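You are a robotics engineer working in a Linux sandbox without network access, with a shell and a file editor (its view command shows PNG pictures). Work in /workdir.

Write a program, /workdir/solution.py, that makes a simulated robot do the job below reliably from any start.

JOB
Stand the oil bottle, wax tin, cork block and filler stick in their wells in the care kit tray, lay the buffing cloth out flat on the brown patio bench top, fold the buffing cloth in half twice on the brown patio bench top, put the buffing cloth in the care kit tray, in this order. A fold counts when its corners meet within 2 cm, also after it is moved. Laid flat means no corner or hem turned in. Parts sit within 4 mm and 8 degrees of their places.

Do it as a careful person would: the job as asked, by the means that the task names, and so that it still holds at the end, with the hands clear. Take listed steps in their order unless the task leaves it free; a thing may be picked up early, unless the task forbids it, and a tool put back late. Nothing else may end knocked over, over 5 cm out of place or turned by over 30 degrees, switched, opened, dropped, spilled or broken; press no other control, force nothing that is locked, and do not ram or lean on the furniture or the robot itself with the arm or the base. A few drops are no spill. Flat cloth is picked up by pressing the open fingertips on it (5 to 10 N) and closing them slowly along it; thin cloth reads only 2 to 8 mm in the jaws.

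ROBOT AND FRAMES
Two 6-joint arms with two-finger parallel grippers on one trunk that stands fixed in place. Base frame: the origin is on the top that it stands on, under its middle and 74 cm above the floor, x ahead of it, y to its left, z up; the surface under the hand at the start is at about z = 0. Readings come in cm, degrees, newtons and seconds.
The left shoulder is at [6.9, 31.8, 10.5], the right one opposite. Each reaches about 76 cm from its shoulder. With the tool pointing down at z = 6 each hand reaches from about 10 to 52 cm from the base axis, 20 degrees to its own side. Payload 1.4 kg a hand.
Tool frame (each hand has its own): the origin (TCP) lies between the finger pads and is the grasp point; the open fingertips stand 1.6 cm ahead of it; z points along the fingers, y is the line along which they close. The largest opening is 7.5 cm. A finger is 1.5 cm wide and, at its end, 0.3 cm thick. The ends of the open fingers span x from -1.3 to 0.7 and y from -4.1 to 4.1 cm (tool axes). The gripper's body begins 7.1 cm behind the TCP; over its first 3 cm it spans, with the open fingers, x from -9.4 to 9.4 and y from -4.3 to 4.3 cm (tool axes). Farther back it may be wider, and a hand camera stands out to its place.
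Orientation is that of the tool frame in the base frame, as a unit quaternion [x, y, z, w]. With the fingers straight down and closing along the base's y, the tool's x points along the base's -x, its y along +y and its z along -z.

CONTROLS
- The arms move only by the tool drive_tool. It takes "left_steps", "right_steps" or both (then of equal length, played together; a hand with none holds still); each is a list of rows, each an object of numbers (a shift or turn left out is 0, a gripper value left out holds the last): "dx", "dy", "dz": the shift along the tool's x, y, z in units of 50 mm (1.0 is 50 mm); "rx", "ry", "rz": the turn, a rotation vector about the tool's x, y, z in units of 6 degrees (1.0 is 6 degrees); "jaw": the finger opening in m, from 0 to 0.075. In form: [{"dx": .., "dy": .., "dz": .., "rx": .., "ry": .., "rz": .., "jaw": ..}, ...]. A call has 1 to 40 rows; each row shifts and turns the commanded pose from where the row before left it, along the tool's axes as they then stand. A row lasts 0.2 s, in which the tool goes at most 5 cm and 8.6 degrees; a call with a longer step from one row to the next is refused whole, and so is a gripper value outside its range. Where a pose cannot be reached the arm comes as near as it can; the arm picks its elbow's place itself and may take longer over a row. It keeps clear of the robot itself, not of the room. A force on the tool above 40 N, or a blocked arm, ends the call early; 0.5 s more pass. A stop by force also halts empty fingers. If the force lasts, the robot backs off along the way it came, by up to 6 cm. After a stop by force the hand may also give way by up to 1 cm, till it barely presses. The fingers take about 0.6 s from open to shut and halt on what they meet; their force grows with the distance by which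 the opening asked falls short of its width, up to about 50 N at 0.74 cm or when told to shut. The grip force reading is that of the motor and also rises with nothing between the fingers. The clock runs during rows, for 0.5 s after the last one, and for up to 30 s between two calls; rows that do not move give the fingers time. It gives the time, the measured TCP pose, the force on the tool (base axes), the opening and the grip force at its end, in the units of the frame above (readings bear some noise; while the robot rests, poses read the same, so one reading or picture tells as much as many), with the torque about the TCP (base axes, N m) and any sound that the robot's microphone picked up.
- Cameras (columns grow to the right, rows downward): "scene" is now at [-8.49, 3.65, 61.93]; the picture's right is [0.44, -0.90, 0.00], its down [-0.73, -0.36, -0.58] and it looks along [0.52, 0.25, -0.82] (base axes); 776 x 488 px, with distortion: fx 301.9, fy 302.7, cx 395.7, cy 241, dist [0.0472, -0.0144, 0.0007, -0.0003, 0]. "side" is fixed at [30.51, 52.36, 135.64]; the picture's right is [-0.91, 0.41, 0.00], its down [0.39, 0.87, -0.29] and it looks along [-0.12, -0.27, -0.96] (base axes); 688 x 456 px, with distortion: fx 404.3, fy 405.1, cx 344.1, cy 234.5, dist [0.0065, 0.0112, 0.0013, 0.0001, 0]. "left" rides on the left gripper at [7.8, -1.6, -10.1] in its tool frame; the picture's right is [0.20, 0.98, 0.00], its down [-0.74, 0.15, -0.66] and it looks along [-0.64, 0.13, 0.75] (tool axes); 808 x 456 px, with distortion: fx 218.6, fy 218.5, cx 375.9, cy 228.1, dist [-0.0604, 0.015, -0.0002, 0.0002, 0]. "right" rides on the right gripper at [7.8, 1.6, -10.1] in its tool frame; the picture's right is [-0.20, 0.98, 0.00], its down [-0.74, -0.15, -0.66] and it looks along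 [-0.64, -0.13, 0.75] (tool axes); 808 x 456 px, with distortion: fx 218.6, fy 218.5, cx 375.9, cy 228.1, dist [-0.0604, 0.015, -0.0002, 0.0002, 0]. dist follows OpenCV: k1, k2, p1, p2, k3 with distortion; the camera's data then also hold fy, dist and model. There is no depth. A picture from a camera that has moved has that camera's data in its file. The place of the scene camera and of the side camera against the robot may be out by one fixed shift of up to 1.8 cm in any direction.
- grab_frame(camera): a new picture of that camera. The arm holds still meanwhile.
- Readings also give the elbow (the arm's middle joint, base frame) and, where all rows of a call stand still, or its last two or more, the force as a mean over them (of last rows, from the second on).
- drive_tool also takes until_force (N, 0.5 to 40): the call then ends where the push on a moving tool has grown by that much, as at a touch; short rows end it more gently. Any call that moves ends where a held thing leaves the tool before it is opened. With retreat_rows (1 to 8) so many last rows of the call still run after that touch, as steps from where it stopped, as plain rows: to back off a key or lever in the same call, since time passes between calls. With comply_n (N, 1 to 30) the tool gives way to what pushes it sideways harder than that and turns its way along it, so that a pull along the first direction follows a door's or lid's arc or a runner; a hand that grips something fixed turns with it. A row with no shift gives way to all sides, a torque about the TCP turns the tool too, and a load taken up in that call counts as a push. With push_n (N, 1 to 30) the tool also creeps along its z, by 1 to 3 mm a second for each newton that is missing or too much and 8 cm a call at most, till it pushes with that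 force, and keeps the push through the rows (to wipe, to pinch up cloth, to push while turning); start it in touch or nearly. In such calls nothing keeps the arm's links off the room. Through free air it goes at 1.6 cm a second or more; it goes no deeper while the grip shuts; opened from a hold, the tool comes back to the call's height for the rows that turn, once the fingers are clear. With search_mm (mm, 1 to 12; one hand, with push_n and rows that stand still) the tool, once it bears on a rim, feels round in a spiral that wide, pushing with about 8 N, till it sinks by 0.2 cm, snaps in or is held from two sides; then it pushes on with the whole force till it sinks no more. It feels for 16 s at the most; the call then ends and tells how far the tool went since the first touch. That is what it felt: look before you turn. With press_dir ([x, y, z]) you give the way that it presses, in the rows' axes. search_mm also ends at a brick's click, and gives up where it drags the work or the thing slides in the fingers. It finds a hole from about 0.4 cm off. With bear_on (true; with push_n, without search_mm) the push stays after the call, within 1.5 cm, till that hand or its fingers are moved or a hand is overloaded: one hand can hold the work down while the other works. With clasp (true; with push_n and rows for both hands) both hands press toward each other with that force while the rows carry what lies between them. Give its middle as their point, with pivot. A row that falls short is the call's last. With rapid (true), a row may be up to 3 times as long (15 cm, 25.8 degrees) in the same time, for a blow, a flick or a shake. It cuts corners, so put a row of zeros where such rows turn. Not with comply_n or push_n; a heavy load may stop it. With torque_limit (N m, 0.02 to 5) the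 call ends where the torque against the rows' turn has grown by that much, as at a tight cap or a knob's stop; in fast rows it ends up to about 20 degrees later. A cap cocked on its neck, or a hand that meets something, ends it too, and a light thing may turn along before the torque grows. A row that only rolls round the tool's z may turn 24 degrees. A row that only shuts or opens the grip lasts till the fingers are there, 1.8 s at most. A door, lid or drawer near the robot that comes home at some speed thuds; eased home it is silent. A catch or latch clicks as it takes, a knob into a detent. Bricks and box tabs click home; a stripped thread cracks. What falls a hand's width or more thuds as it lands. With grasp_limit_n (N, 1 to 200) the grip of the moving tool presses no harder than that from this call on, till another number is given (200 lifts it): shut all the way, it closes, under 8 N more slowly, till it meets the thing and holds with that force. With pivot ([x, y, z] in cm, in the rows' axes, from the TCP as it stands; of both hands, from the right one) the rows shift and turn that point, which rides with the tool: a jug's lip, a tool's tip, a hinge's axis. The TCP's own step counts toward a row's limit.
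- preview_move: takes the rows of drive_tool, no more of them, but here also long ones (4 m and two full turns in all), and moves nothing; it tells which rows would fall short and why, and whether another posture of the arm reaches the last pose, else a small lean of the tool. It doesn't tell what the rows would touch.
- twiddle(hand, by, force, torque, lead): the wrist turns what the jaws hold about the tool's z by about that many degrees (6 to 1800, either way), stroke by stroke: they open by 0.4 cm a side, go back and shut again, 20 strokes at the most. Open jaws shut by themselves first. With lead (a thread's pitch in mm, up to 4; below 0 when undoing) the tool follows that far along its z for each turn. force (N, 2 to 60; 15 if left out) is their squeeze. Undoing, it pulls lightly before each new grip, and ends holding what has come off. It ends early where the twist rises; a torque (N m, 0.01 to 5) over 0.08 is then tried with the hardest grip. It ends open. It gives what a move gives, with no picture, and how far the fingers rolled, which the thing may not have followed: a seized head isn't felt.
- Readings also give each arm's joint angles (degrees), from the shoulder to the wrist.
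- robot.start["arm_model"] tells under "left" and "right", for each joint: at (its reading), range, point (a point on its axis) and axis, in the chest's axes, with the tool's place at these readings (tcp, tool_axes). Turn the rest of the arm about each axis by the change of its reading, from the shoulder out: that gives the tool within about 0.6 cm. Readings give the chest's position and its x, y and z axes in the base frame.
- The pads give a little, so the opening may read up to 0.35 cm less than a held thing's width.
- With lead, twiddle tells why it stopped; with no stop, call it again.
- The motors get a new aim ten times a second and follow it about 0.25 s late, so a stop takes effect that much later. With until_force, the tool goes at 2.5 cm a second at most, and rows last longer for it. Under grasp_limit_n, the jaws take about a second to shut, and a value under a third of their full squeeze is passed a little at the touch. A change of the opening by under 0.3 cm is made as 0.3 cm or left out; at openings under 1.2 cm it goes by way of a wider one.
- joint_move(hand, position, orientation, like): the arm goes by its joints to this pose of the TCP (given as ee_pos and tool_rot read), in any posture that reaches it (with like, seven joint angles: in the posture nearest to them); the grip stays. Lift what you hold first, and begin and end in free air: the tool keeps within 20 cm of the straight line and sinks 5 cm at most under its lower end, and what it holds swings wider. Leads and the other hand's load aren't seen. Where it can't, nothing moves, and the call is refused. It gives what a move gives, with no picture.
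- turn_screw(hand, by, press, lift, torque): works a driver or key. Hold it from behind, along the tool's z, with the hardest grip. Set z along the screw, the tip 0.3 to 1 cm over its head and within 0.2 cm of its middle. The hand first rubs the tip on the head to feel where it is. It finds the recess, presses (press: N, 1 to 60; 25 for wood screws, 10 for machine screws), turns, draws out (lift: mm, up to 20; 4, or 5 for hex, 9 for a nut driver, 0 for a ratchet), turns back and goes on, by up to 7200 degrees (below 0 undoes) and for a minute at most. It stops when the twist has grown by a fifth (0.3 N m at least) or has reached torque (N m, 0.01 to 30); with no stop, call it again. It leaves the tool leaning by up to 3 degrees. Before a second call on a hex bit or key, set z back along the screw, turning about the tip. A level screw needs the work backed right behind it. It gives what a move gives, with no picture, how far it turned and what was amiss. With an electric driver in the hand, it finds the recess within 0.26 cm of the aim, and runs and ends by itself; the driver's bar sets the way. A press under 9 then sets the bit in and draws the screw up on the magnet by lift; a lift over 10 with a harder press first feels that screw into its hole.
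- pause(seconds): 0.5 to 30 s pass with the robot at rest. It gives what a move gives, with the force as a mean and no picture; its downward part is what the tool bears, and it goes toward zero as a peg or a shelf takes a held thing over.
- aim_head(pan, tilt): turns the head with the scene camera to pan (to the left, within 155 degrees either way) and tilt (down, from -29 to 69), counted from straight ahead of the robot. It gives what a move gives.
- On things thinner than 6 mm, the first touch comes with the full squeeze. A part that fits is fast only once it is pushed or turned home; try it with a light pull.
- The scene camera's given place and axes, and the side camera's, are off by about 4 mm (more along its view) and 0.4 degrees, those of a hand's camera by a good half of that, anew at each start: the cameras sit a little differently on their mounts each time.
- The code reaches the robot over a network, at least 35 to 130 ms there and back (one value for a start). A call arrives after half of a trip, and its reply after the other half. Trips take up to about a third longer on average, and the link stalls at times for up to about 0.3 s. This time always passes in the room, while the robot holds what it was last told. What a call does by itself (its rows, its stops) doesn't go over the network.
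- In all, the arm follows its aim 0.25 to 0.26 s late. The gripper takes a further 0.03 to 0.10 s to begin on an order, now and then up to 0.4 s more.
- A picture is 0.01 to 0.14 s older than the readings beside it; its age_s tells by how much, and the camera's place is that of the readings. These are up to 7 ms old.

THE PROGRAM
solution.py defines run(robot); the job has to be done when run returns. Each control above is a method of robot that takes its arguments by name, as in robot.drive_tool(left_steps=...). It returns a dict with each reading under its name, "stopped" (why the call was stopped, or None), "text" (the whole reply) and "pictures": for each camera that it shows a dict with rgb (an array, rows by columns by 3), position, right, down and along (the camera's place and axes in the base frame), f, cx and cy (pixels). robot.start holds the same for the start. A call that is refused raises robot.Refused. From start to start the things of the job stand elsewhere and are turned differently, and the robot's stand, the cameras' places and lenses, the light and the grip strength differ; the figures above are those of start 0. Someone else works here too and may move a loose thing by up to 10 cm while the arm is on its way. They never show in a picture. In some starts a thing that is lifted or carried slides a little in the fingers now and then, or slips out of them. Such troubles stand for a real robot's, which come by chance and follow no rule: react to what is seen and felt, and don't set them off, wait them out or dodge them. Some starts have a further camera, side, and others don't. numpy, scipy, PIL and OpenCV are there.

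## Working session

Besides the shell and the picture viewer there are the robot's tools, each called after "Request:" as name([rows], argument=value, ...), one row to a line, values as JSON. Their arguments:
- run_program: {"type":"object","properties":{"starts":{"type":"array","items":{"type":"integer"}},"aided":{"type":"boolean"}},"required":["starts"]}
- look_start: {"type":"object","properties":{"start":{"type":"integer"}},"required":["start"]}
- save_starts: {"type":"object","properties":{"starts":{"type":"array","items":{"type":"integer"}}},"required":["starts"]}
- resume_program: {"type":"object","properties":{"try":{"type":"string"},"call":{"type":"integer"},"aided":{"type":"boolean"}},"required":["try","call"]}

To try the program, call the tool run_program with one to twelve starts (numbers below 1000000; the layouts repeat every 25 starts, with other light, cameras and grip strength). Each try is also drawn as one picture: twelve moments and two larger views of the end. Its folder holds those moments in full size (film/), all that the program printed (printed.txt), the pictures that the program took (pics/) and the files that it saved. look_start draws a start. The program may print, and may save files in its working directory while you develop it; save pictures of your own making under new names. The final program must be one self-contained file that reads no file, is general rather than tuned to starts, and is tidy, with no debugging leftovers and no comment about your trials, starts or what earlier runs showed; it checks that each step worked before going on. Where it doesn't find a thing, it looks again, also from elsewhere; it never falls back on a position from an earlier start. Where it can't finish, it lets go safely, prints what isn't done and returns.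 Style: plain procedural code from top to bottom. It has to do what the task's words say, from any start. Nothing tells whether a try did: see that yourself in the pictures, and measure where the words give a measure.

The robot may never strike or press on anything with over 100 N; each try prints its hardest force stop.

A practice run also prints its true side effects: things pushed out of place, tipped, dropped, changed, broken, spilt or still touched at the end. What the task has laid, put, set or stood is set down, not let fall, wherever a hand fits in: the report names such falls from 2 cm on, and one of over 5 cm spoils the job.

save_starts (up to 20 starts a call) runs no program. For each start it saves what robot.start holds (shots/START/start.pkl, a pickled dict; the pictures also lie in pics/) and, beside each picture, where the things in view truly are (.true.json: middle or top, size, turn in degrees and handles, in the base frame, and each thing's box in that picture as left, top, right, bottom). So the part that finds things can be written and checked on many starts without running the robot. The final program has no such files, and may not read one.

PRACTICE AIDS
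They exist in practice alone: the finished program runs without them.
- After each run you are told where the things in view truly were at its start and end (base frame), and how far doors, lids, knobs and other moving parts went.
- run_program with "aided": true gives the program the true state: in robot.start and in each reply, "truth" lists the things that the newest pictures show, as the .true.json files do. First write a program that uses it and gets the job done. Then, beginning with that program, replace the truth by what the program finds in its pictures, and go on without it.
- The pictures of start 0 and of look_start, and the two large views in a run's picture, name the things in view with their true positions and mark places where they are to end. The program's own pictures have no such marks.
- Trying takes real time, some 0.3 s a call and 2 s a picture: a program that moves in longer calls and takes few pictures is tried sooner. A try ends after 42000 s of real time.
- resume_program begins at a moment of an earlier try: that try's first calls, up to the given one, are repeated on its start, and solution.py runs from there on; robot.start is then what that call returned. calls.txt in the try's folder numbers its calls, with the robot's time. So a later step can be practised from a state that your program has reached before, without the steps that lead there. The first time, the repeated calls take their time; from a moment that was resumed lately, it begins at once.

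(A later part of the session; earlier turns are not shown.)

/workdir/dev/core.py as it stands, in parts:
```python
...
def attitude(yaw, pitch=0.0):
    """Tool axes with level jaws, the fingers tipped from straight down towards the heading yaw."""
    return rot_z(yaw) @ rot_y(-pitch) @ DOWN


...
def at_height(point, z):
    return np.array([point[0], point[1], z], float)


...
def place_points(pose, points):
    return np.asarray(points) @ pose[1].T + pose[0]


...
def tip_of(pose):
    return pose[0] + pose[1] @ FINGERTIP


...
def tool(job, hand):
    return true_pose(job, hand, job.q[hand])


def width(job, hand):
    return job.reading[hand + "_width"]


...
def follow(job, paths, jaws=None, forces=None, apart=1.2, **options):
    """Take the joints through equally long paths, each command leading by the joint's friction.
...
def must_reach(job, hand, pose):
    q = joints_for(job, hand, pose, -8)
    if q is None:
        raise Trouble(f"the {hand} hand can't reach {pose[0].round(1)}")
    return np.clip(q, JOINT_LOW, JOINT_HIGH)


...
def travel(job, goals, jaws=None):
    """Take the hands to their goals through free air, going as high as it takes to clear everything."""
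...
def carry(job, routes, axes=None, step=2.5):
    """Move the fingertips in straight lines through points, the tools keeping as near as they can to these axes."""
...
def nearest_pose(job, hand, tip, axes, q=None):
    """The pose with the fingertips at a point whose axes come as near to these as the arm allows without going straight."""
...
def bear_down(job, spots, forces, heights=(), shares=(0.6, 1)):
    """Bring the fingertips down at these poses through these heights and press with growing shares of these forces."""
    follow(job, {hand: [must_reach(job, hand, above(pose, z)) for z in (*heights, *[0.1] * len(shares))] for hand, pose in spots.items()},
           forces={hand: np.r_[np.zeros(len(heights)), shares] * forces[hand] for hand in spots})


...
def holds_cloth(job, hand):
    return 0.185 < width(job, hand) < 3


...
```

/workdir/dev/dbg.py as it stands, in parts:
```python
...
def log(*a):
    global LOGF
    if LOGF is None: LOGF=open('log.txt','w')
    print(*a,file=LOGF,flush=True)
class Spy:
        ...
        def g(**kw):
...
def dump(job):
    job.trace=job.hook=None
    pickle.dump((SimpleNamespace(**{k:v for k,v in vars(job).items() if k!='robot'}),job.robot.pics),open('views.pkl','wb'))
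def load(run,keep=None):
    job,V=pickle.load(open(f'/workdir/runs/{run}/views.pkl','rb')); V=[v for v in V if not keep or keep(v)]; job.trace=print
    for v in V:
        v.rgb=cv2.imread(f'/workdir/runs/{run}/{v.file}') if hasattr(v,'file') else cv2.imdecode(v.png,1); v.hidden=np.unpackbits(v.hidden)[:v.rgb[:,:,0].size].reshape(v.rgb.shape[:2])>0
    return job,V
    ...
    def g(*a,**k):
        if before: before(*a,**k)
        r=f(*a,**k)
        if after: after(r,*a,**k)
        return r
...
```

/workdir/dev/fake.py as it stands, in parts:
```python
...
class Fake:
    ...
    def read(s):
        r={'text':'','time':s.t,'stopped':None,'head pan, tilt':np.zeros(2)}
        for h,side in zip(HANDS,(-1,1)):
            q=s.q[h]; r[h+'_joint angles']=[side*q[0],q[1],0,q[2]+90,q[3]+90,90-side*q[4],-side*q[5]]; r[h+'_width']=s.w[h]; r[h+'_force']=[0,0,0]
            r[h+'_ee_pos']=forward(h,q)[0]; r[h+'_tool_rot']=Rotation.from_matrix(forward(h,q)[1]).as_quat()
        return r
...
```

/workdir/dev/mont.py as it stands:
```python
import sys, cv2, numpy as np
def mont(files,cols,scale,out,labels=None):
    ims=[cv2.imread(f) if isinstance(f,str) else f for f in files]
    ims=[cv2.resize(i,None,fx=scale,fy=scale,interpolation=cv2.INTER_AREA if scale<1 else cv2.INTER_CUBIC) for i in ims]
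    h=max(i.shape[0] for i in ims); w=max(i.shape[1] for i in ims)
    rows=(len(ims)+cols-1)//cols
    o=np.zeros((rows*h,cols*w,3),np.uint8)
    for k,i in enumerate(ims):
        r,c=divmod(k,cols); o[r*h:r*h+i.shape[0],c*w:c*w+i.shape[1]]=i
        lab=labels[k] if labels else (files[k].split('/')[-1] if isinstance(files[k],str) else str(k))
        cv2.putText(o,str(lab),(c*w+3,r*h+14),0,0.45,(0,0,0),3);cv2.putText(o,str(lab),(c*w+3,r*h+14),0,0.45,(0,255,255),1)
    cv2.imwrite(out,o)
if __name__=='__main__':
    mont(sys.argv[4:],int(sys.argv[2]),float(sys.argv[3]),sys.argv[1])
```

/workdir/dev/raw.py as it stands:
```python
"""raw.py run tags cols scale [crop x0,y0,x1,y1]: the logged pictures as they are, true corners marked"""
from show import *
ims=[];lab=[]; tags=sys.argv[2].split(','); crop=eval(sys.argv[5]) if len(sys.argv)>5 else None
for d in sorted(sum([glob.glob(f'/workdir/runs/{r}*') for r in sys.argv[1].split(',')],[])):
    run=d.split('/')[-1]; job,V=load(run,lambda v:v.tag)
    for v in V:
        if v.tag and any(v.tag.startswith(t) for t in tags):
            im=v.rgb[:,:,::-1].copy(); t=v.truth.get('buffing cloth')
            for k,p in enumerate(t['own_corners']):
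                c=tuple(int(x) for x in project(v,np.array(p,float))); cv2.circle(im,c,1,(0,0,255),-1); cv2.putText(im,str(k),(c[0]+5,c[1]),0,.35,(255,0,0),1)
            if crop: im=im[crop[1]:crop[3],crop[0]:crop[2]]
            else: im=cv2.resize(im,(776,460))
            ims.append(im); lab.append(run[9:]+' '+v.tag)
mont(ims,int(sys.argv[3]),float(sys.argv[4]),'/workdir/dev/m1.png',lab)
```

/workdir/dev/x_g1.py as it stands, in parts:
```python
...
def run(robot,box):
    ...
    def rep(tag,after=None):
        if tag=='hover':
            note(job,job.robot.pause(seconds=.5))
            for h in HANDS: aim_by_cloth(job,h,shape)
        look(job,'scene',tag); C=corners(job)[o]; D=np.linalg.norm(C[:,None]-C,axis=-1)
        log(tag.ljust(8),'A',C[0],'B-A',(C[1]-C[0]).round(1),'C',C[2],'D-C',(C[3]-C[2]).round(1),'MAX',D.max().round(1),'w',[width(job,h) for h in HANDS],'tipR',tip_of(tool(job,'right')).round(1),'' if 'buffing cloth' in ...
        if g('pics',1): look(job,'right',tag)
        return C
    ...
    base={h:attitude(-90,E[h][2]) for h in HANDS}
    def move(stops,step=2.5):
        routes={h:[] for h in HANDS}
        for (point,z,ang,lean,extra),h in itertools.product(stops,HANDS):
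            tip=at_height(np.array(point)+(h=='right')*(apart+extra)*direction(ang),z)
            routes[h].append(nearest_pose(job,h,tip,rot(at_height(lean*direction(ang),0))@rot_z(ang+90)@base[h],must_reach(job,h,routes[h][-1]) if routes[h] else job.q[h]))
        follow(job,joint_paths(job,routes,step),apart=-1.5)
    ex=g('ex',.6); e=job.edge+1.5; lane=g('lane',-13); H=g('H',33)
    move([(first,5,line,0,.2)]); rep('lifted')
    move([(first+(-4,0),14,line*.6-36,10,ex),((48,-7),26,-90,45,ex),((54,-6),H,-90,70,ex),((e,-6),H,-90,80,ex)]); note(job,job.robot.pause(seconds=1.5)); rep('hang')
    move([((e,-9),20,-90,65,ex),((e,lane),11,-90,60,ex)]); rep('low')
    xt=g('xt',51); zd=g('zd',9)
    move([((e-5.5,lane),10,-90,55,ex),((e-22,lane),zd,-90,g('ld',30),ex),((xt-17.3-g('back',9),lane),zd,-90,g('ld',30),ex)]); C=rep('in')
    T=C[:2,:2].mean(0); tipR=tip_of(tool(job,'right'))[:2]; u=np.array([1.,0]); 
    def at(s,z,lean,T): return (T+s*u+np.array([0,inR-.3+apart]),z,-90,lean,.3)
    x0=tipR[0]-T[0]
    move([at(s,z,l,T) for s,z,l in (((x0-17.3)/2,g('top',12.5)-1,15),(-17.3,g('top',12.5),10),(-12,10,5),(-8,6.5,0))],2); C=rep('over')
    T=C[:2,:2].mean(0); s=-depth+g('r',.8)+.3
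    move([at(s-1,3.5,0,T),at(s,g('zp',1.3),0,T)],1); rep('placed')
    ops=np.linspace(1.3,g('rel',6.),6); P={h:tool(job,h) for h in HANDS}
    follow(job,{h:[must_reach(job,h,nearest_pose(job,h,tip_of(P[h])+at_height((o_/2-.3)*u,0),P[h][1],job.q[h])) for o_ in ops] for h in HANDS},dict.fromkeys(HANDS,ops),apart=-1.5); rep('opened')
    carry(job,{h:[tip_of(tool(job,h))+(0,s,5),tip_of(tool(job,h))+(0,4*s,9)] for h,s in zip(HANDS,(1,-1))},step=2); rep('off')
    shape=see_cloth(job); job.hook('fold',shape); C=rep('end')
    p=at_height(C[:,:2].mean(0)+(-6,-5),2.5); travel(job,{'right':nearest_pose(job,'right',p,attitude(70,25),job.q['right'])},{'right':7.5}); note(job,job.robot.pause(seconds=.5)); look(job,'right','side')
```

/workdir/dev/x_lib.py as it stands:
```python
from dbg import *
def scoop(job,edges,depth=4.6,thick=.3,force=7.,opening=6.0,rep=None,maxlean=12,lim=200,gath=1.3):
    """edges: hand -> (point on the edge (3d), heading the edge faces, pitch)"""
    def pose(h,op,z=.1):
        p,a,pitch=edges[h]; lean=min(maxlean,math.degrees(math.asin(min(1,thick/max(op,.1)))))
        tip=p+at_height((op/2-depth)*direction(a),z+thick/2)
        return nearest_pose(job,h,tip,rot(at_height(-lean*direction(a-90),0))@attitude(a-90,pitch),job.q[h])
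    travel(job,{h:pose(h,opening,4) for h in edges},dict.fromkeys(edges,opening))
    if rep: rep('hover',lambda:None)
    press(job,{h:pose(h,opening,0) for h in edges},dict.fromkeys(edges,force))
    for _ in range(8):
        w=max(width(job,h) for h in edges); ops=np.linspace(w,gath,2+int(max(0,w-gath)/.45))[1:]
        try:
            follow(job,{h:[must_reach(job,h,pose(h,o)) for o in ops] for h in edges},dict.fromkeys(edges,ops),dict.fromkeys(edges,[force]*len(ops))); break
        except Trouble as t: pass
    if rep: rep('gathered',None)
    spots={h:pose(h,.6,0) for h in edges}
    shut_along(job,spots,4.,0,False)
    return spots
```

View /workdir/dev/m1.png

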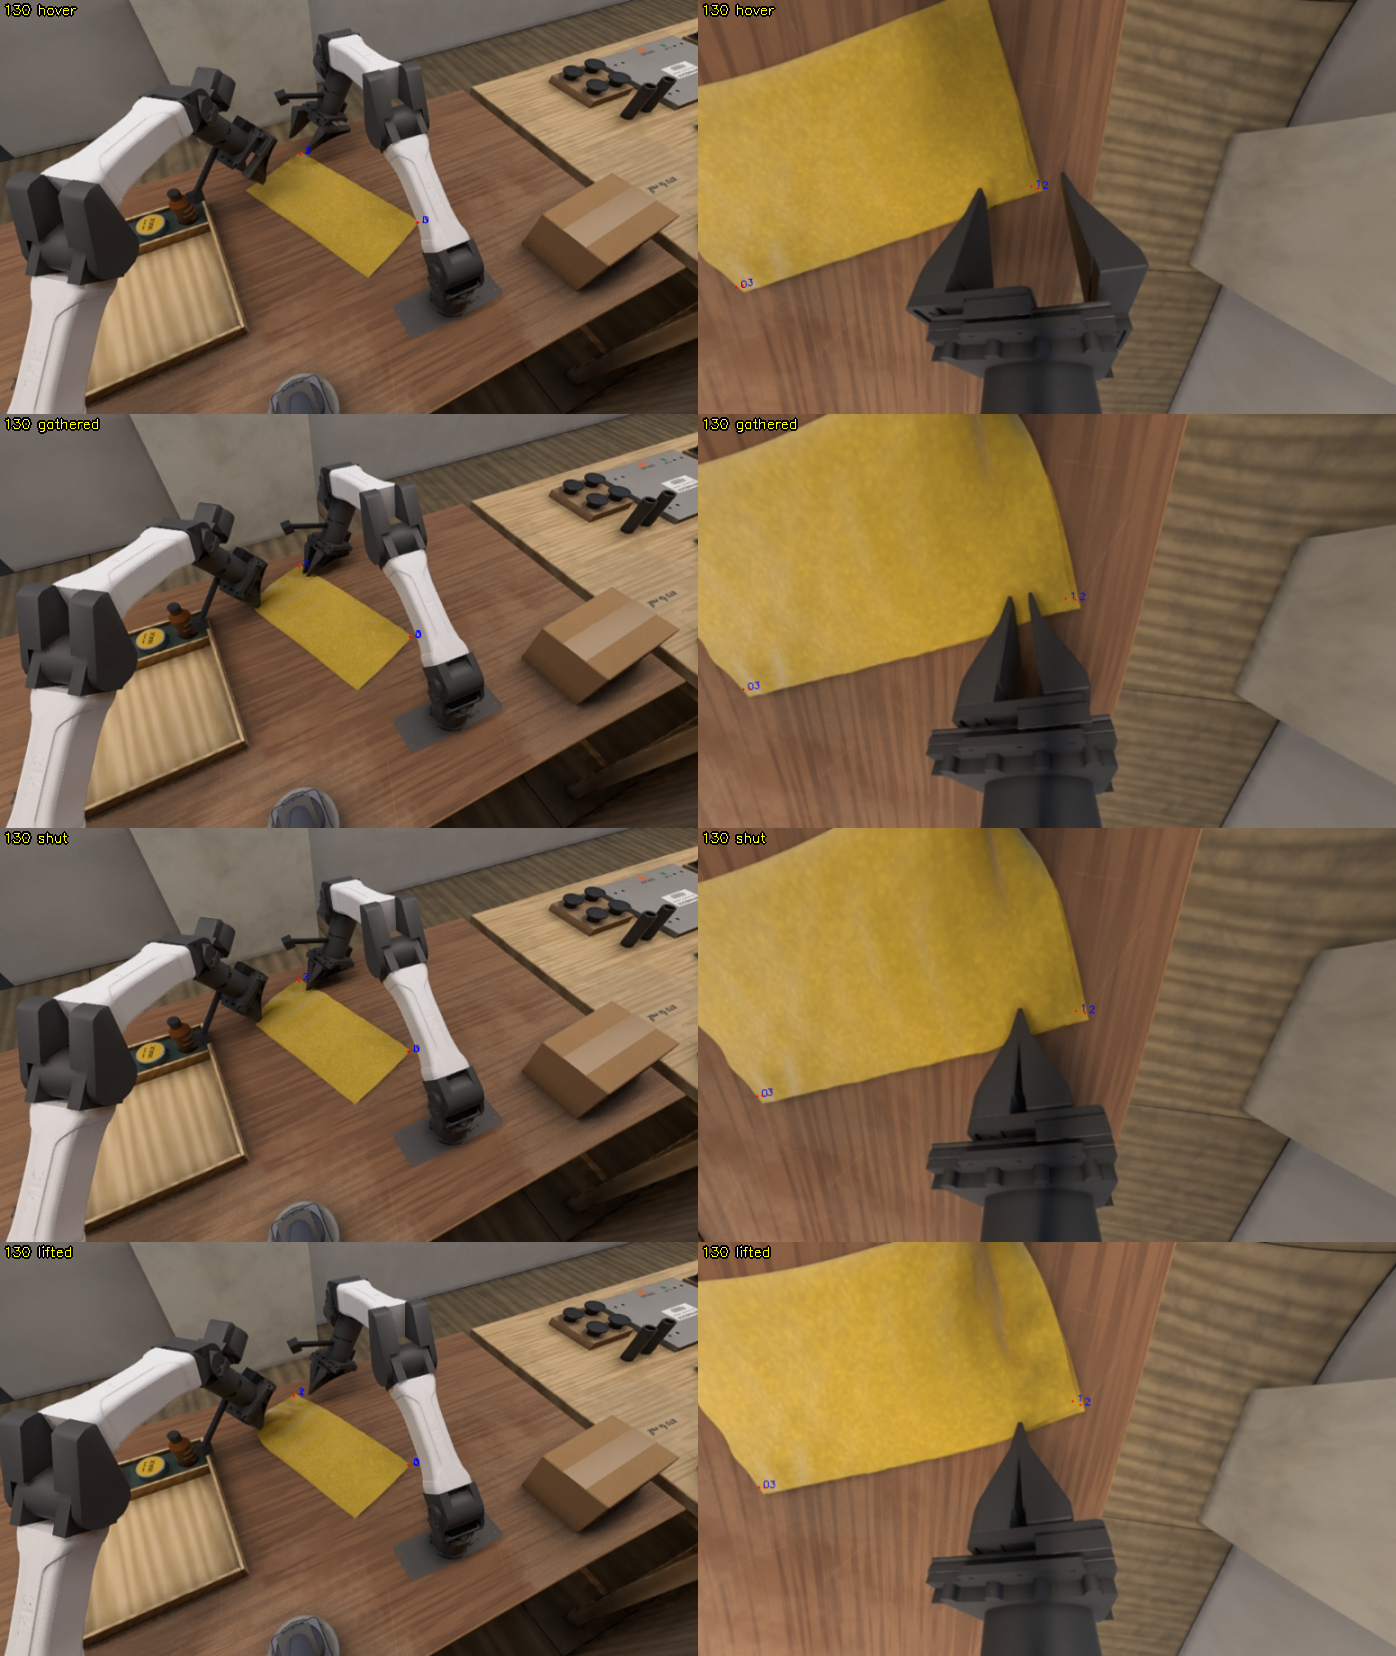

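```bash
cd /workdir && python3 - <<'E'
s=open('dev/x_g1.py').read()
s=s.replace("move([(first,5,line,0,.2)]); rep('lifted')","move([(first,5,line,0,.2)]); rep('lifted')\n    if g('stop',0) or not all(holds_cloth(job,h) for h in HANDS): return")
open('dev/x_g1.py','w').write(s)
s=open('dev/x_lib.py').read()
s=s.replace("    for _ in range(8):\n        w=max","    def zs(tag): log('  z',tag,*[place_points(tool(job,h),[(.1,sd*width(job,h)/2,1.6) for sd in (-1,1)])[:,2] for h in edges])\n    zs('pressed')\n    if rep: rep('pressed',None)\n    for _ in range(8):\n        w=max")
s=s.replace("    if rep: rep('gathered',None)","    zs('gathered')\n    if rep: rep('gathered',None)")
open('dev/x_lib.py','w').write(s)
E
cp dev/x_g1.py solution.py; cat > dev/queue.txt <<'E'
run='125_start130',call=7,zR=0,thick=.5,F=10
run='125_start130',call=7,zR=0,thick=.8,F=14,stop=1
E
```

```text
(no output)
```

Request:
resume_program(try="125_start130", call=357, aided=true)

```text
start 130: the program ran to its end; ended at 740 s after 51 calls; force stops 0; side effects: none; picture: runs/155_start130/film.png
truly, at the start (base frame, cm): worktop oil bottle middle [50.2, 34.7, 5.2], turned 119.0 degrees; wax tin middle [39.8, -10.5, 1.9], turned -20.0 degrees; cork block middle [54.2, 0.0, 1.9], turned 137.0 degrees; filler stick middle [59.3, 22.9, 3.4], turned 0.0 degrees; buffing cloth middle [9.4, 66.1, 2.1], its own corners [[22.5, 68.5, 0.4], [10.2, 70.7, 0.1], [-3.1, 69.0, 0.1], [5.3, 56.1, 0.1]], 20% lying open; brown patio bench top top [27.0, -15.0, 0.0], turned -90.0 degrees; care kit tray top [28.6, 17.0, 0.6], turned -90.0 degrees; care kit tray middle [32.5, 17.0, 1.8], turned 90.0 degrees
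truly, at the end (base frame, cm): worktop oil bottle middle [44.7, 8.1, 5.8], turned 55.0 degrees; wax tin middle [44.5, 14.8, 2.5], turned -19.0 degrees; cork block middle [44.6, 21.9, 2.5], turned -90.0 degrees; filler stick middle [44.7, 26.8, 4.0], turned -13.0 degrees; buffing cloth middle [44.0, -20.3, 0.8], its own corners [[49.9, -34.9, 0.1], [49.8, -27.3, 0.2], [38.3, -16.2, 0.3], [56.4, -22.8, 0.1]], 32% lying open; brown patio bench top top [27.0, -15.0, 0.0], turned -90.0 degrees; care kit tray top [28.6, 17.0, 0.6], turned -90.0 degrees
```

Request:
resume_program(try="125_start130", call=357, aided=true)

```text
start 130: the program ran to its end; ended at 704 s after 22 calls; force stops 0; side effects: ck cloth is still touched; picture: runs/156_start130/film.png
truly, at the start (base frame, cm): worktop oil bottle middle [50.2, 34.7, 5.2], turned 119.0 degrees; wax tin middle [39.8, -10.5, 1.9], turned -20.0 degrees; cork block middle [54.2, 0.0, 1.9], turned 137.0 degrees; filler stick middle [59.3, 22.9, 3.4], turned 0.0 degrees; buffing cloth middle [9.4, 66.1, 2.1], its own corners [[22.5, 68.5, 0.4], [10.2, 70.7, 0.1], [-3.1, 69.0, 0.1], [5.3, 56.1, 0.1]], 20% lying open; brown patio bench top top [27.0, -15.0, 0.0], turned -90.0 degrees; care kit tray top [28.6, 17.0, 0.6], turned -90.0 degrees; care kit tray middle [32.5, 17.0, 1.8], turned 90.0 degrees
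truly, at the end (base frame, cm): worktop oil bottle middle [44.8, 8.1, 5.8], turned 55.0 degrees; wax tin middle [44.5, 14.8, 2.5], turned -19.0 degrees; cork block middle [44.6, 21.9, 2.5], turned -90.0 degrees; filler stick middle [44.7, 26.8, 4.0], turned -13.0 degrees; buffing cloth middle [36.9, -20.1, 0.9], its own corners [[24.4, -34.2, 0.3], [51.6, -22.1, 4.1], [52.8, -22.3, 2.8], [24.6, -34.2, 0.1]], 46% lying open; brown patio bench top top [27.0, -15.0, 0.0], turned -90.0 degrees; care kit tray top [28.6, 17.0, 0.6], turned -90.0 degrees; care kit tray middle [32.5, 17.0, 1.8], turned 90.0 degrees
```

```bash
cd /workdir && cat runs/15[56]_start130/log.txt
```

```text
VARIANT run='125_start130',call=7,zR=0,thick=.5,F=10
@0 fold call 1 t 678 open 0.52 cover 0.54 sides [36.2 18.1 36.4 17.9] gaps [0.2 0.3 0.7 0.5] pairs [ 0.4  0.7 34.7 35.  35.3 35.6] w [0.0, 0.0]
   C [[23.8, -35.0, 0.3], [55.7, -20.5, 0.3], [56.4, -20.6, 0.2], [24.1, -34.9, 0.1]]
aim left [-0.19 -0.29  0.  ] [-0.23  1.38 -0.09 -0.06] 60 0.2
aim right [1.2  0.11 0.  ] [ 0.45  0.05  0.04 -0.11] 61 0.2
hover    A [ 23.8 -35.    0.3] B-A [ 0.3  0.1 -0.2] C [ 56.4 -20.6   0.2] D-C [-0.7  0.1  0.1] MAX 35.6 w [6.04, 6.04] tipR [ 54.6 -19.4   4.4] 
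  press {'left': 10, 'right': 10} (array([-0.2,  0.2,  0. ]), [-1.9, -1.0, 13.3]) (array([-0.5,  0.2, -0. ]), [3.8, -0.2, 13.1])
  z pressed [0.54 0.06] [0.07 0.39]
pressed  A [ 23.8 -35.    0.3] B-A [ 0.3  0.1 -0.2] C [ 56.3 -20.4   0.3] D-C [-0.6  0.2  0.1] MAX 35.6 w [6.01, 6.01] tipR [ 54.  -19.5   0.2] 
  z gathered [0.46 0.33] [0.19 0.19]
gathered A [ 24.8 -33.3   0.3] B-A [ 0.2  0.  -0.2] C [ 56.  -20.7   0.7] D-C [-1.7  0.1 -0.4] MAX 33.7 w [1.22, 1.23] tipR [ 52.7 -20.2   0.2] 
shut     A [ 24.8 -33.3   0.3] B-A [ 0.2  0.  -0.2] C [ 55.9 -20.6   1.1] D-C [-2.6 -0.4 -0.8] MAX 33.6 w [0.39, 0.2] tipR [ 52.2 -20.3   0.3] 
lifted   A [ 24.8 -33.3   0.3] B-A [ 0.2  0.  -0.2] C [ 56.6 -19.    0.6] D-C [-4.6 -1.8  1.5] MAX 34.9 w [0.39, 0.2] tipR [ 51.7 -21.1   4.1] 
hang     A [ 64.2 -27.    2.7] B-A [-3.2 10.1 -2.6] C [64.6 -2.6 23.3] D-C [  0.4 -18.6   9.7] MAX 33.4 w [0.34, 0.2] tipR [ 63.8 -20.5  32.3] 
low      A [ 65.  -33.5 -18.8] B-A [-0.4 15.4 -6. ] C [ 68.4 -12.3   0.8] D-C [ -2.6 -15.5  10.4] MAX 37.3 w [0.34, 0.2] tipR [ 64.  -27.3  11.1] 
in       A [ 50.3 -34.8   0.1] B-A [ 6.2 11.9  0. ] C [ 33.7 -17.2   0.7] D-C [ -7.6 -11.3   7.8] MAX 32.0 w [0.34, 0.2] tipR [ 24.8 -27.3   9.1] 
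over     A [ 49.9 -34.9   0.1] B-A [ 6.4 12.   0. ] C [ 38.  -16.1   0.3] D-C [  8.3 -11.6   4.5] MAX 22.3 w [0.33, 0.18] tipR [ 45.6 -27.    6.6] 
placed   A [ 49.9 -34.9   0.1] B-A [ 6.4 12.1  0. ] C [ 38.4 -16.2   0.3] D-C [ 11.6 -11.7  -0.1] MAX 22.0 w [0.33, 0.18] tipR [ 49.7 -27.1   1.6] 
opened   A [ 49.9 -34.9   0.1] B-A [ 6.5 12.   0. ] C [ 38.4 -16.2   0.3] D-C [ 11.4 -11.2  -0.1] MAX 22.0 w [6.04, 5.96] tipR [ 52.4 -27.    1.6] 
off      A [ 49.9 -34.9   0.1] B-A [ 6.5 12.1  0. ] C [ 38.3 -16.2   0.3] D-C [ 11.5 -11.1  -0.1] MAX 22.0 w [6.04, 5.96] tipR [ 52.3 -31.    9.9] 
@1 fold call 46 t 733 open 0.32 cover 0.32 sides [20.1 20.4 15.  24. ] gaps [1.5 0.2 0.7 0.4] pairs [ 7.6  8.  13.7 16.  19.3 22. ] w [6.04, 5.96]
   C [[49.9, -34.9, 0.1], [49.8, -27.3, 0.2], [38.3, -16.2, 0.3], [56.4, -22.8, 0.1]]
end      A [ 49.9 -34.9   0.1] B-A [ 6.5 12.1  0. ] C [ 38.3 -16.2   0.3] D-C [ 11.5 -11.1  -0.1] MAX 22.0 w [6.04, 5.96] tipR [ 16.7 -58.8  22.6] 
VARIANT run='125_start130',call=7,zR=0,thick=.8,F=14,stop=1
@0 fold call 1 t 678 open 0.52 cover 0.54 sides [36.2 18.1 36.4 17.9] gaps [0.2 0.3 0.7 0.5] pairs [ 0.4  0.7 34.7 35.  35.3 35.6] w [0.0, 0.0]
   C [[23.8, -35.0, 0.3], [55.7, -20.5, 0.3], [56.4, -20.6, 0.2], [24.1, -34.9, 0.1]]
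aim left [-0.19 -0.29  0.  ] [-0.23  1.37 -0.09  0.02] 60 0.2
aim right [1.22 0.15 0.  ] [ 0.4   0.05  0.04 -0.1 ] 60 0.2
hover    A [ 23.8 -35.    0.3] B-A [ 0.3  0.1 -0.2] C [ 56.4 -20.6   0.2] D-C [-0.7  0.1  0.1] MAX 35.6 w [6.04, 6.04] tipR [ 54.5 -19.4   4.4] 
  press {'left': 14, 'right': 14} (array([-0.1,  0.2, -0.1]), [1.2, -3.3, 17.9]) (array([-0.4, -0.2, -0.3]), [-4.6, 0.7, 14.5])
  z pressed [ 0.7  -0.07] [-0.01  0.18]
pressed  A [ 23.8 -35.    0.3] B-A [ 0.3  0.1 -0.2] C [ 56.3 -20.6   0.2] D-C [-0.6  0.2  0.2] MAX 35.5 w [6.0, 6.01] tipR [ 54.1 -19.9   0.1] 
  z gathered [0.28 0.14] [0.07 0.06]
gathered A [ 24.4 -34.2   0.3] B-A [ 0.3  0.  -0.2] C [ 53.8 -21.3   0.1] D-C [-1.4  0.   0.2] MAX 32.1 w [1.22, 1.27] tipR [ 52.4 -20.6   0.1] 
shut     A [ 24.4 -34.2   0.3] B-A [ 0.3  0.  -0.2] C [ 53.5 -21.5   0.1] D-C [-1.6  0.1  0.3] MAX 31.8 w [0.32, 0.34] tipR [ 52.3 -20.5   0.2] 
lifted   A [ 24.4 -34.2   0.3] B-A [ 0.2  0.  -0.2] C [ 52.8 -22.3   2.8] D-C [-1.2  0.1  1.3] MAX 30.9 w [0.18, 0.34] tipR [ 51.9 -21.2   4.2] 
```

```bash
cd /workdir/dev; python3 - <<'E'
from show import *
ims=[];lab=[]
for run in ('155_start130','156_start130'):
    job,V=load(run,lambda v:v.tag in('pressed','gathered','shut','lifted') and v.cam=='right')
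    for v in V:
        ims.append(v.rgb[120:300,270:510,::-1].copy()); lab.append(run[:3]+' '+v.tag)
mont(ims,4,1.7,'/workdir/dev/m1.png',lab)
E
```

```text
(no output)
```

View /workdir/dev/m1.png

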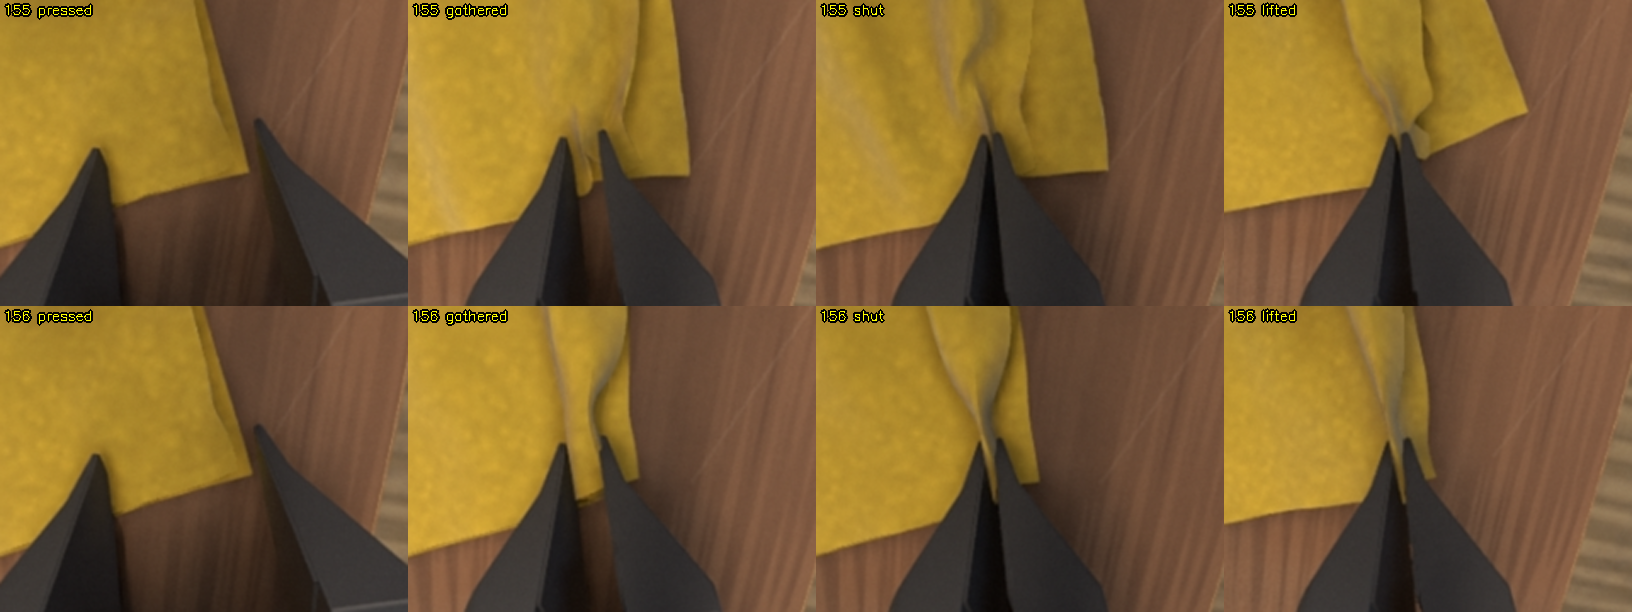

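```bash
cd /workdir && cat > dev/queue.txt <<'E'
run='125_start130',call=7,zR=0.1,thick=.3,F=20,op=7.4,depth=6.7
E
cp dev/x_g1.py solution.py
```

```text
(no output)
```

Request:
resume_program(try="125_start130", call=357, aided=true)

```text
start 130: the program ran to its end; ended at 745 s after 51 calls; force stops 0; side effects: none; picture: runs/157_start130/film.png
truly, at the start (base frame, cm): worktop oil bottle middle [50.2, 34.7, 5.2], turned 119.0 degrees; wax tin middle [39.8, -10.5, 1.9], turned -20.0 degrees; cork block middle [54.2, 0.0, 1.9], turned 137.0 degrees; filler stick middle [59.3, 22.9, 3.4], turned 0.0 degrees; buffing cloth middle [9.4, 66.1, 2.1], its own corners [[22.5, 68.5, 0.4], [10.2, 70.7, 0.1], [-3.1, 69.0, 0.1], [5.3, 56.1, 0.1]], 20% lying open; brown patio bench top top [27.0, -15.0, 0.0], turned -90.0 degrees; care kit tray top [28.6, 17.0, 0.6], turned -90.0 degrees; care kit tray middle [32.5, 17.0, 1.8], turned 90.0 degrees
truly, at the end (base frame, cm): worktop oil bottle middle [44.7, 8.1, 5.8], turned 55.0 degrees; wax tin middle [44.5, 14.8, 2.5], turned -19.0 degrees; cork block middle [44.6, 21.9, 2.5], turned -90.0 degrees; filler stick middle [44.7, 26.8, 4.0], turned -13.0 degrees; buffing cloth middle [41.6, -23.9, 0.7], its own corners [[49.9, -32.4, 0.1], [45.7, -31.6, 0.6], [47.1, -32.0, 0.5], [50.3, -31.3, 0.3]], 24% lying open; brown patio bench top top [27.0, -15.0, 0.0], turned -90.0 degrees; care kit tray top [28.6, 17.0, 0.6], turned -90.0 degrees; care kit carton middle [4.5, -61.0, 5.5], turned 96.0 degrees
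```

```bash
cd /workdir && cat runs/157_start130/log.txt; cd dev; python3 raw.py 157 shut,hang,low,in,over,placed,opened,end,side 4 0.6
```

```text
VARIANT run='125_start130',call=7,zR=0.1,thick=.3,F=20,op=7.4,depth=6.7
@0 fold call 1 t 678 open 0.52 cover 0.54 sides [36.2 18.1 36.3 17.9] gaps [0.2 0.3 0.7 0.5] pairs [ 0.4  0.7 34.7 35.  35.3 35.6] w [0.0, 0.0]
   C [[23.8, -35.0, 0.3], [55.7, -20.5, 0.3], [56.4, -20.6, 0.2], [24.1, -34.9, 0.1]]
aim left [-0.64  0.23  0.  ] [-0.17  0.16  0.05 -0.28] 46 0.1
aim right [1.26 0.11 0.  ] [ 0.4   0.04  0.04 -0.12] 59 0.1
hover    A [ 23.8 -35.    0.3] B-A [ 0.3  0.1 -0.2] C [ 56.4 -20.6   0.2] D-C [-0.7  0.1  0.1] MAX 35.6 w [7.4, 7.38] tipR [ 53.4 -20.    4.4] 
  press {'left': 20, 'right': 20} (array([-0.3,  0.4, -0.5]), [-1.5, 0.1, 22.1]) (array([ 0. , -0.1, -0.2]), [0.4, 0.4, 23.3])
  z pressed [-0.16 -0.45] [-0.17  0.21]
pressed  A [ 23.8 -35.    0.3] B-A [ 0.3  0.1 -0.2] C [ 56.4 -20.6   0.2] D-C [-0.7  0.2  0.1] MAX 35.6 w [7.36, 7.35] tipR [ 53.2 -20.4   0. ] 
  z gathered [ 0.03 -0.14] [-0.07 -0.08]
gathered A [ 24.3 -32.9   0.3] B-A [ 0.3  0.  -0.2] C [ 53.7 -21.8   0.1] D-C [-1.  -0.1  0.1] MAX 31.4 w [1.23, 1.29] tipR [ 51.1 -21.3  -0.1] 
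shut     A [ 24.5 -32.5   0.3] B-A [ 0.2  0.  -0.2] C [ 53.5 -21.9   0.3] D-C [-1.2 -0.2  0. ] MAX 30.9 w [0.38, 0.89] tipR [ 50.7 -21.4   0.2] 
lifted   A [ 24.4 -32.6   0.3] B-A [ 0.2  0.1 -0.2] C [ 52.2 -22.4   2.2] D-C [-1.2 -0.3  0.6] MAX 29.7 w [0.38, 0.85] tipR [ 50.2 -22.    4.4] 
hang     A [ 63.3 -23.4   4.2] B-A [0.3 0.9 0. ] C [ 66.2 -22.1  33.9] D-C [-1.6  0.7 -0.7] MAX 29.9 w [0.38, 0.32] tipR [ 63.8 -20.4  32.3] 
low      A [ 64.  -31.1 -17.2] B-A [ 0.3  1.4 -0.5] C [ 67.  -28.9  12.2] D-C [-1.5  0.6 -0.7] MAX 30.0 w [0.38, 0.3] tipR [ 64.  -27.4  11.2] 
in       A [ 49.2 -32.8   0.1] B-A [0.4 1.  0.2] C [ 27.3 -29.3   8.7] D-C [-1.6  0.6  0. ] MAX 25.5 w [0.38, 0.3] tipR [ 24.7 -27.3   9.2] 
over     A [ 49.8 -32.4   0.1] B-A [0.3 1.  0.1] C [ 43.7 -32.4   4.6] D-C [-1.5  0.7  0.6] MAX 9.4 w [0.38, 0.3] tipR [ 41.6 -30.4   6.7] 
placed   A [ 49.8 -32.4   0.1] B-A [0.5 1.1 0.1] C [ 47.  -32.    0.7] D-C [-1.4  0.6 -0.2] MAX 4.7 w [0.38, 0.3] tipR [ 44.8 -30.1   2.1] 
opened   A [ 49.9 -32.4   0.1] B-A [0.4 1.1 0.2] C [ 47.1 -32.    0.5] D-C [-1.4  0.4  0.1] MAX 4.6 w [6.01, 5.97] tipR [ 47.6 -30.1   2.1] 
off      A [ 49.9 -32.4   0.1] B-A [0.4 1.1 0.2] C [ 47.1 -32.    0.5] D-C [-1.4  0.4  0.1] MAX 4.6 w [6.01, 5.97] tipR [ 47.5 -34.1  10.7] 
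@1 fold call 46 t 738 open 0.24 cover 0.26 sides [17.  18.6 16.7 18.2] gaps [0.4 0.4 0.5 0.8] pairs [1.2 1.5 2.9 3.3 4.3 4.6] w [6.01, 5.97]
   C [[49.9, -32.4, 0.1], [45.7, -31.6, 0.6], [47.1, -32.0, 0.5], [50.3, -31.3, 0.3]]
end      A [ 49.9 -32.4   0.1] B-A [0.4 1.1 0.2] C [ 47.1 -32.    0.5] D-C [-1.4  0.4  0.1] MAX 4.6 w [6.01, 5.97] tipR [ 16.6 -58.7  22.8] 
```

View /workdir/dev/m1.png

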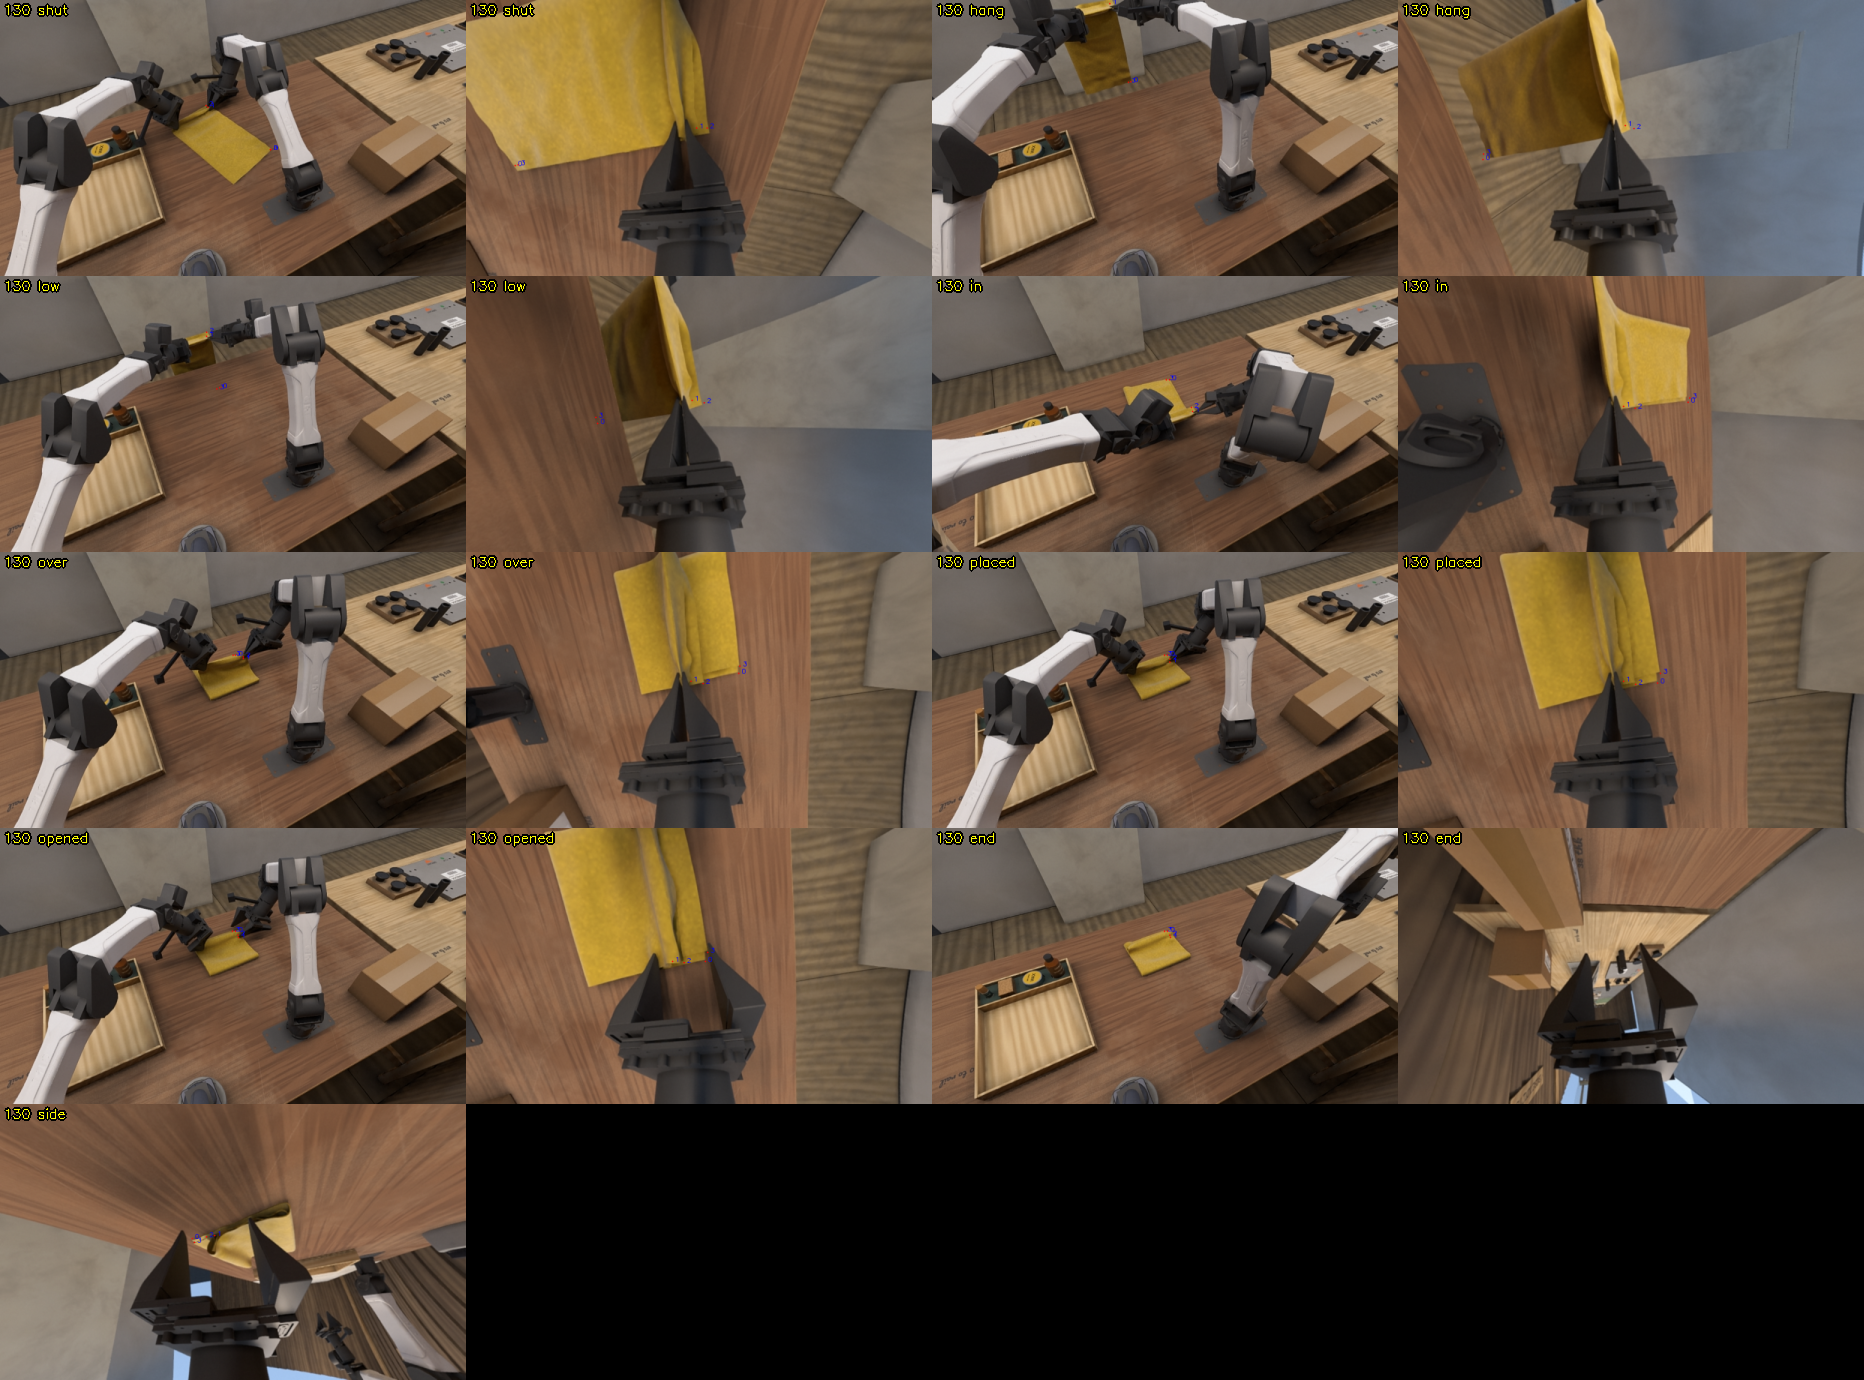

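```bash
cd /workdir && python3 - <<'E'
s=open('dev/x_g1.py').read()
a=s.index("    T=C[:2,:2].mean(0); s=-depth"); b=s.index("    carry(job,{h:[tip_of(tool(job,h))+(0,s,5)")
s=s[:a]+'''    T=C[:2,:2].mean(0); s=-depth+g('r',.3)+.3
    move([at(s-1,3.5,0,T),at(s,2.2,0,T)],1); rep('near')
    pickle.dump(SimpleNamespace(**{k:v for k,v in vars(job).items() if k not in('robot','reading','trace','hook')}),open(f'job_{job.robot.calls}.pkl','wb')); log('call',job.robot.calls)
    P={h:nearest_pose(job,h,at_height(T+s*u+np.array([0,inR-.3+apart*(h=='left')]),g('zp',.5)),base[h],job.q[h]) for h in HANDS}
    FL=g('FL',3.); bear_down(job,P,dict.fromkeys(HANDS,FL),(1.2,.7,.3,.1),(.2,.5,.8,1)); rep('placed')
    for ops in np.array_split(np.linspace(.9,g('rel',7.5),16),2):
        follow(job,{h:[must_reach(job,h,nearest_pose(job,h,tip_of(P[h])+at_height((o_/2-.2)*u,.1),P[h][1],job.q[h])) for o_ in ops] for h in HANDS},dict.fromkeys(HANDS,ops),dict.fromkeys(HANDS,[FL]*len(ops)),apart=-1.5); rep('opened')
'''+s[b:]
s=s.replace("rep('hover',lambda:None)","rep('hover')").replace("if g('pics',1): look","if g('pics',1) and tag not in('hover','pressed','gathered','lifted','low','end'): look")
s=s.replace("p=at_height(C[:,:2].mean(0)+(-6,-5),2.5); travel(job,{'right':nearest_pose(job,'right',p,attitude(70,25),job.q['right'])},{'right':7.5})","p=at_height(C[:,:2].mean(0)+(-3,-6),3); travel(job,{'right':nearest_pose(job,'right',p,attitude(-90,-35),job.q['right'])},{'right':7.5})")
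open('dev/x_g1.py','w').write(s)
E
cat > dev/queue.txt <<'E'
run='125_start130',call=7,zR=0.3,thick=0,F=20,op=7.2,depth=8.8
E
cp dev/x_g1.py solution.py
```

```text
(no output)
```

Request:
resume_program(try="125_start130", call=357, aided=true)

```text
start 130: the program ran to its end; ended at 745 s after 52 calls; force stops 0; side effects: none; picture: runs/158_start130/film.png
truly, at the start (base frame, cm): worktop oil bottle middle [50.2, 34.7, 5.2], turned 119.0 degrees; wax tin middle [39.8, -10.5, 1.9], turned -20.0 degrees; cork block middle [54.2, 0.0, 1.9], turned 137.0 degrees; filler stick middle [59.3, 22.9, 3.4], turned 0.0 degrees; buffing cloth middle [9.4, 66.1, 2.1], its own corners [[22.5, 68.5, 0.4], [10.2, 70.7, 0.1], [-3.1, 69.0, 0.1], [5.3, 56.1, 0.1]], 20% lying open; brown patio bench top top [27.0, -15.0, 0.0], turned -90.0 degrees; care kit tray top [28.6, 17.0, 0.6], turned -90.0 degrees; care kit tray middle [32.5, 17.0, 1.8], turned 90.0 degrees
truly, at the end (base frame, cm): worktop oil bottle middle [44.7, 8.1, 5.8], turned 55.0 degrees; wax tin middle [44.5, 14.8, 2.5], turned -19.0 degrees; cork block middle [44.6, 21.9, 2.5], turned -90.0 degrees; filler stick middle [44.7, 26.8, 4.0], turned -13.0 degrees; buffing cloth middle [36.2, -24.9, 0.8], its own corners [[45.2, -33.7, 0.1], [38.3, -32.3, 1.3], [38.7, -32.5, 0.5], [46.7, -31.2, 0.1]], 26% lying open; brown patio bench top top [27.0, -15.0, 0.0], turned -90.0 degrees; care kit tray top [28.6, 17.0, 0.6], turned -90.0 degrees; care kit carton middle [4.5, -61.0, 5.5], turned 96.0 degrees
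```

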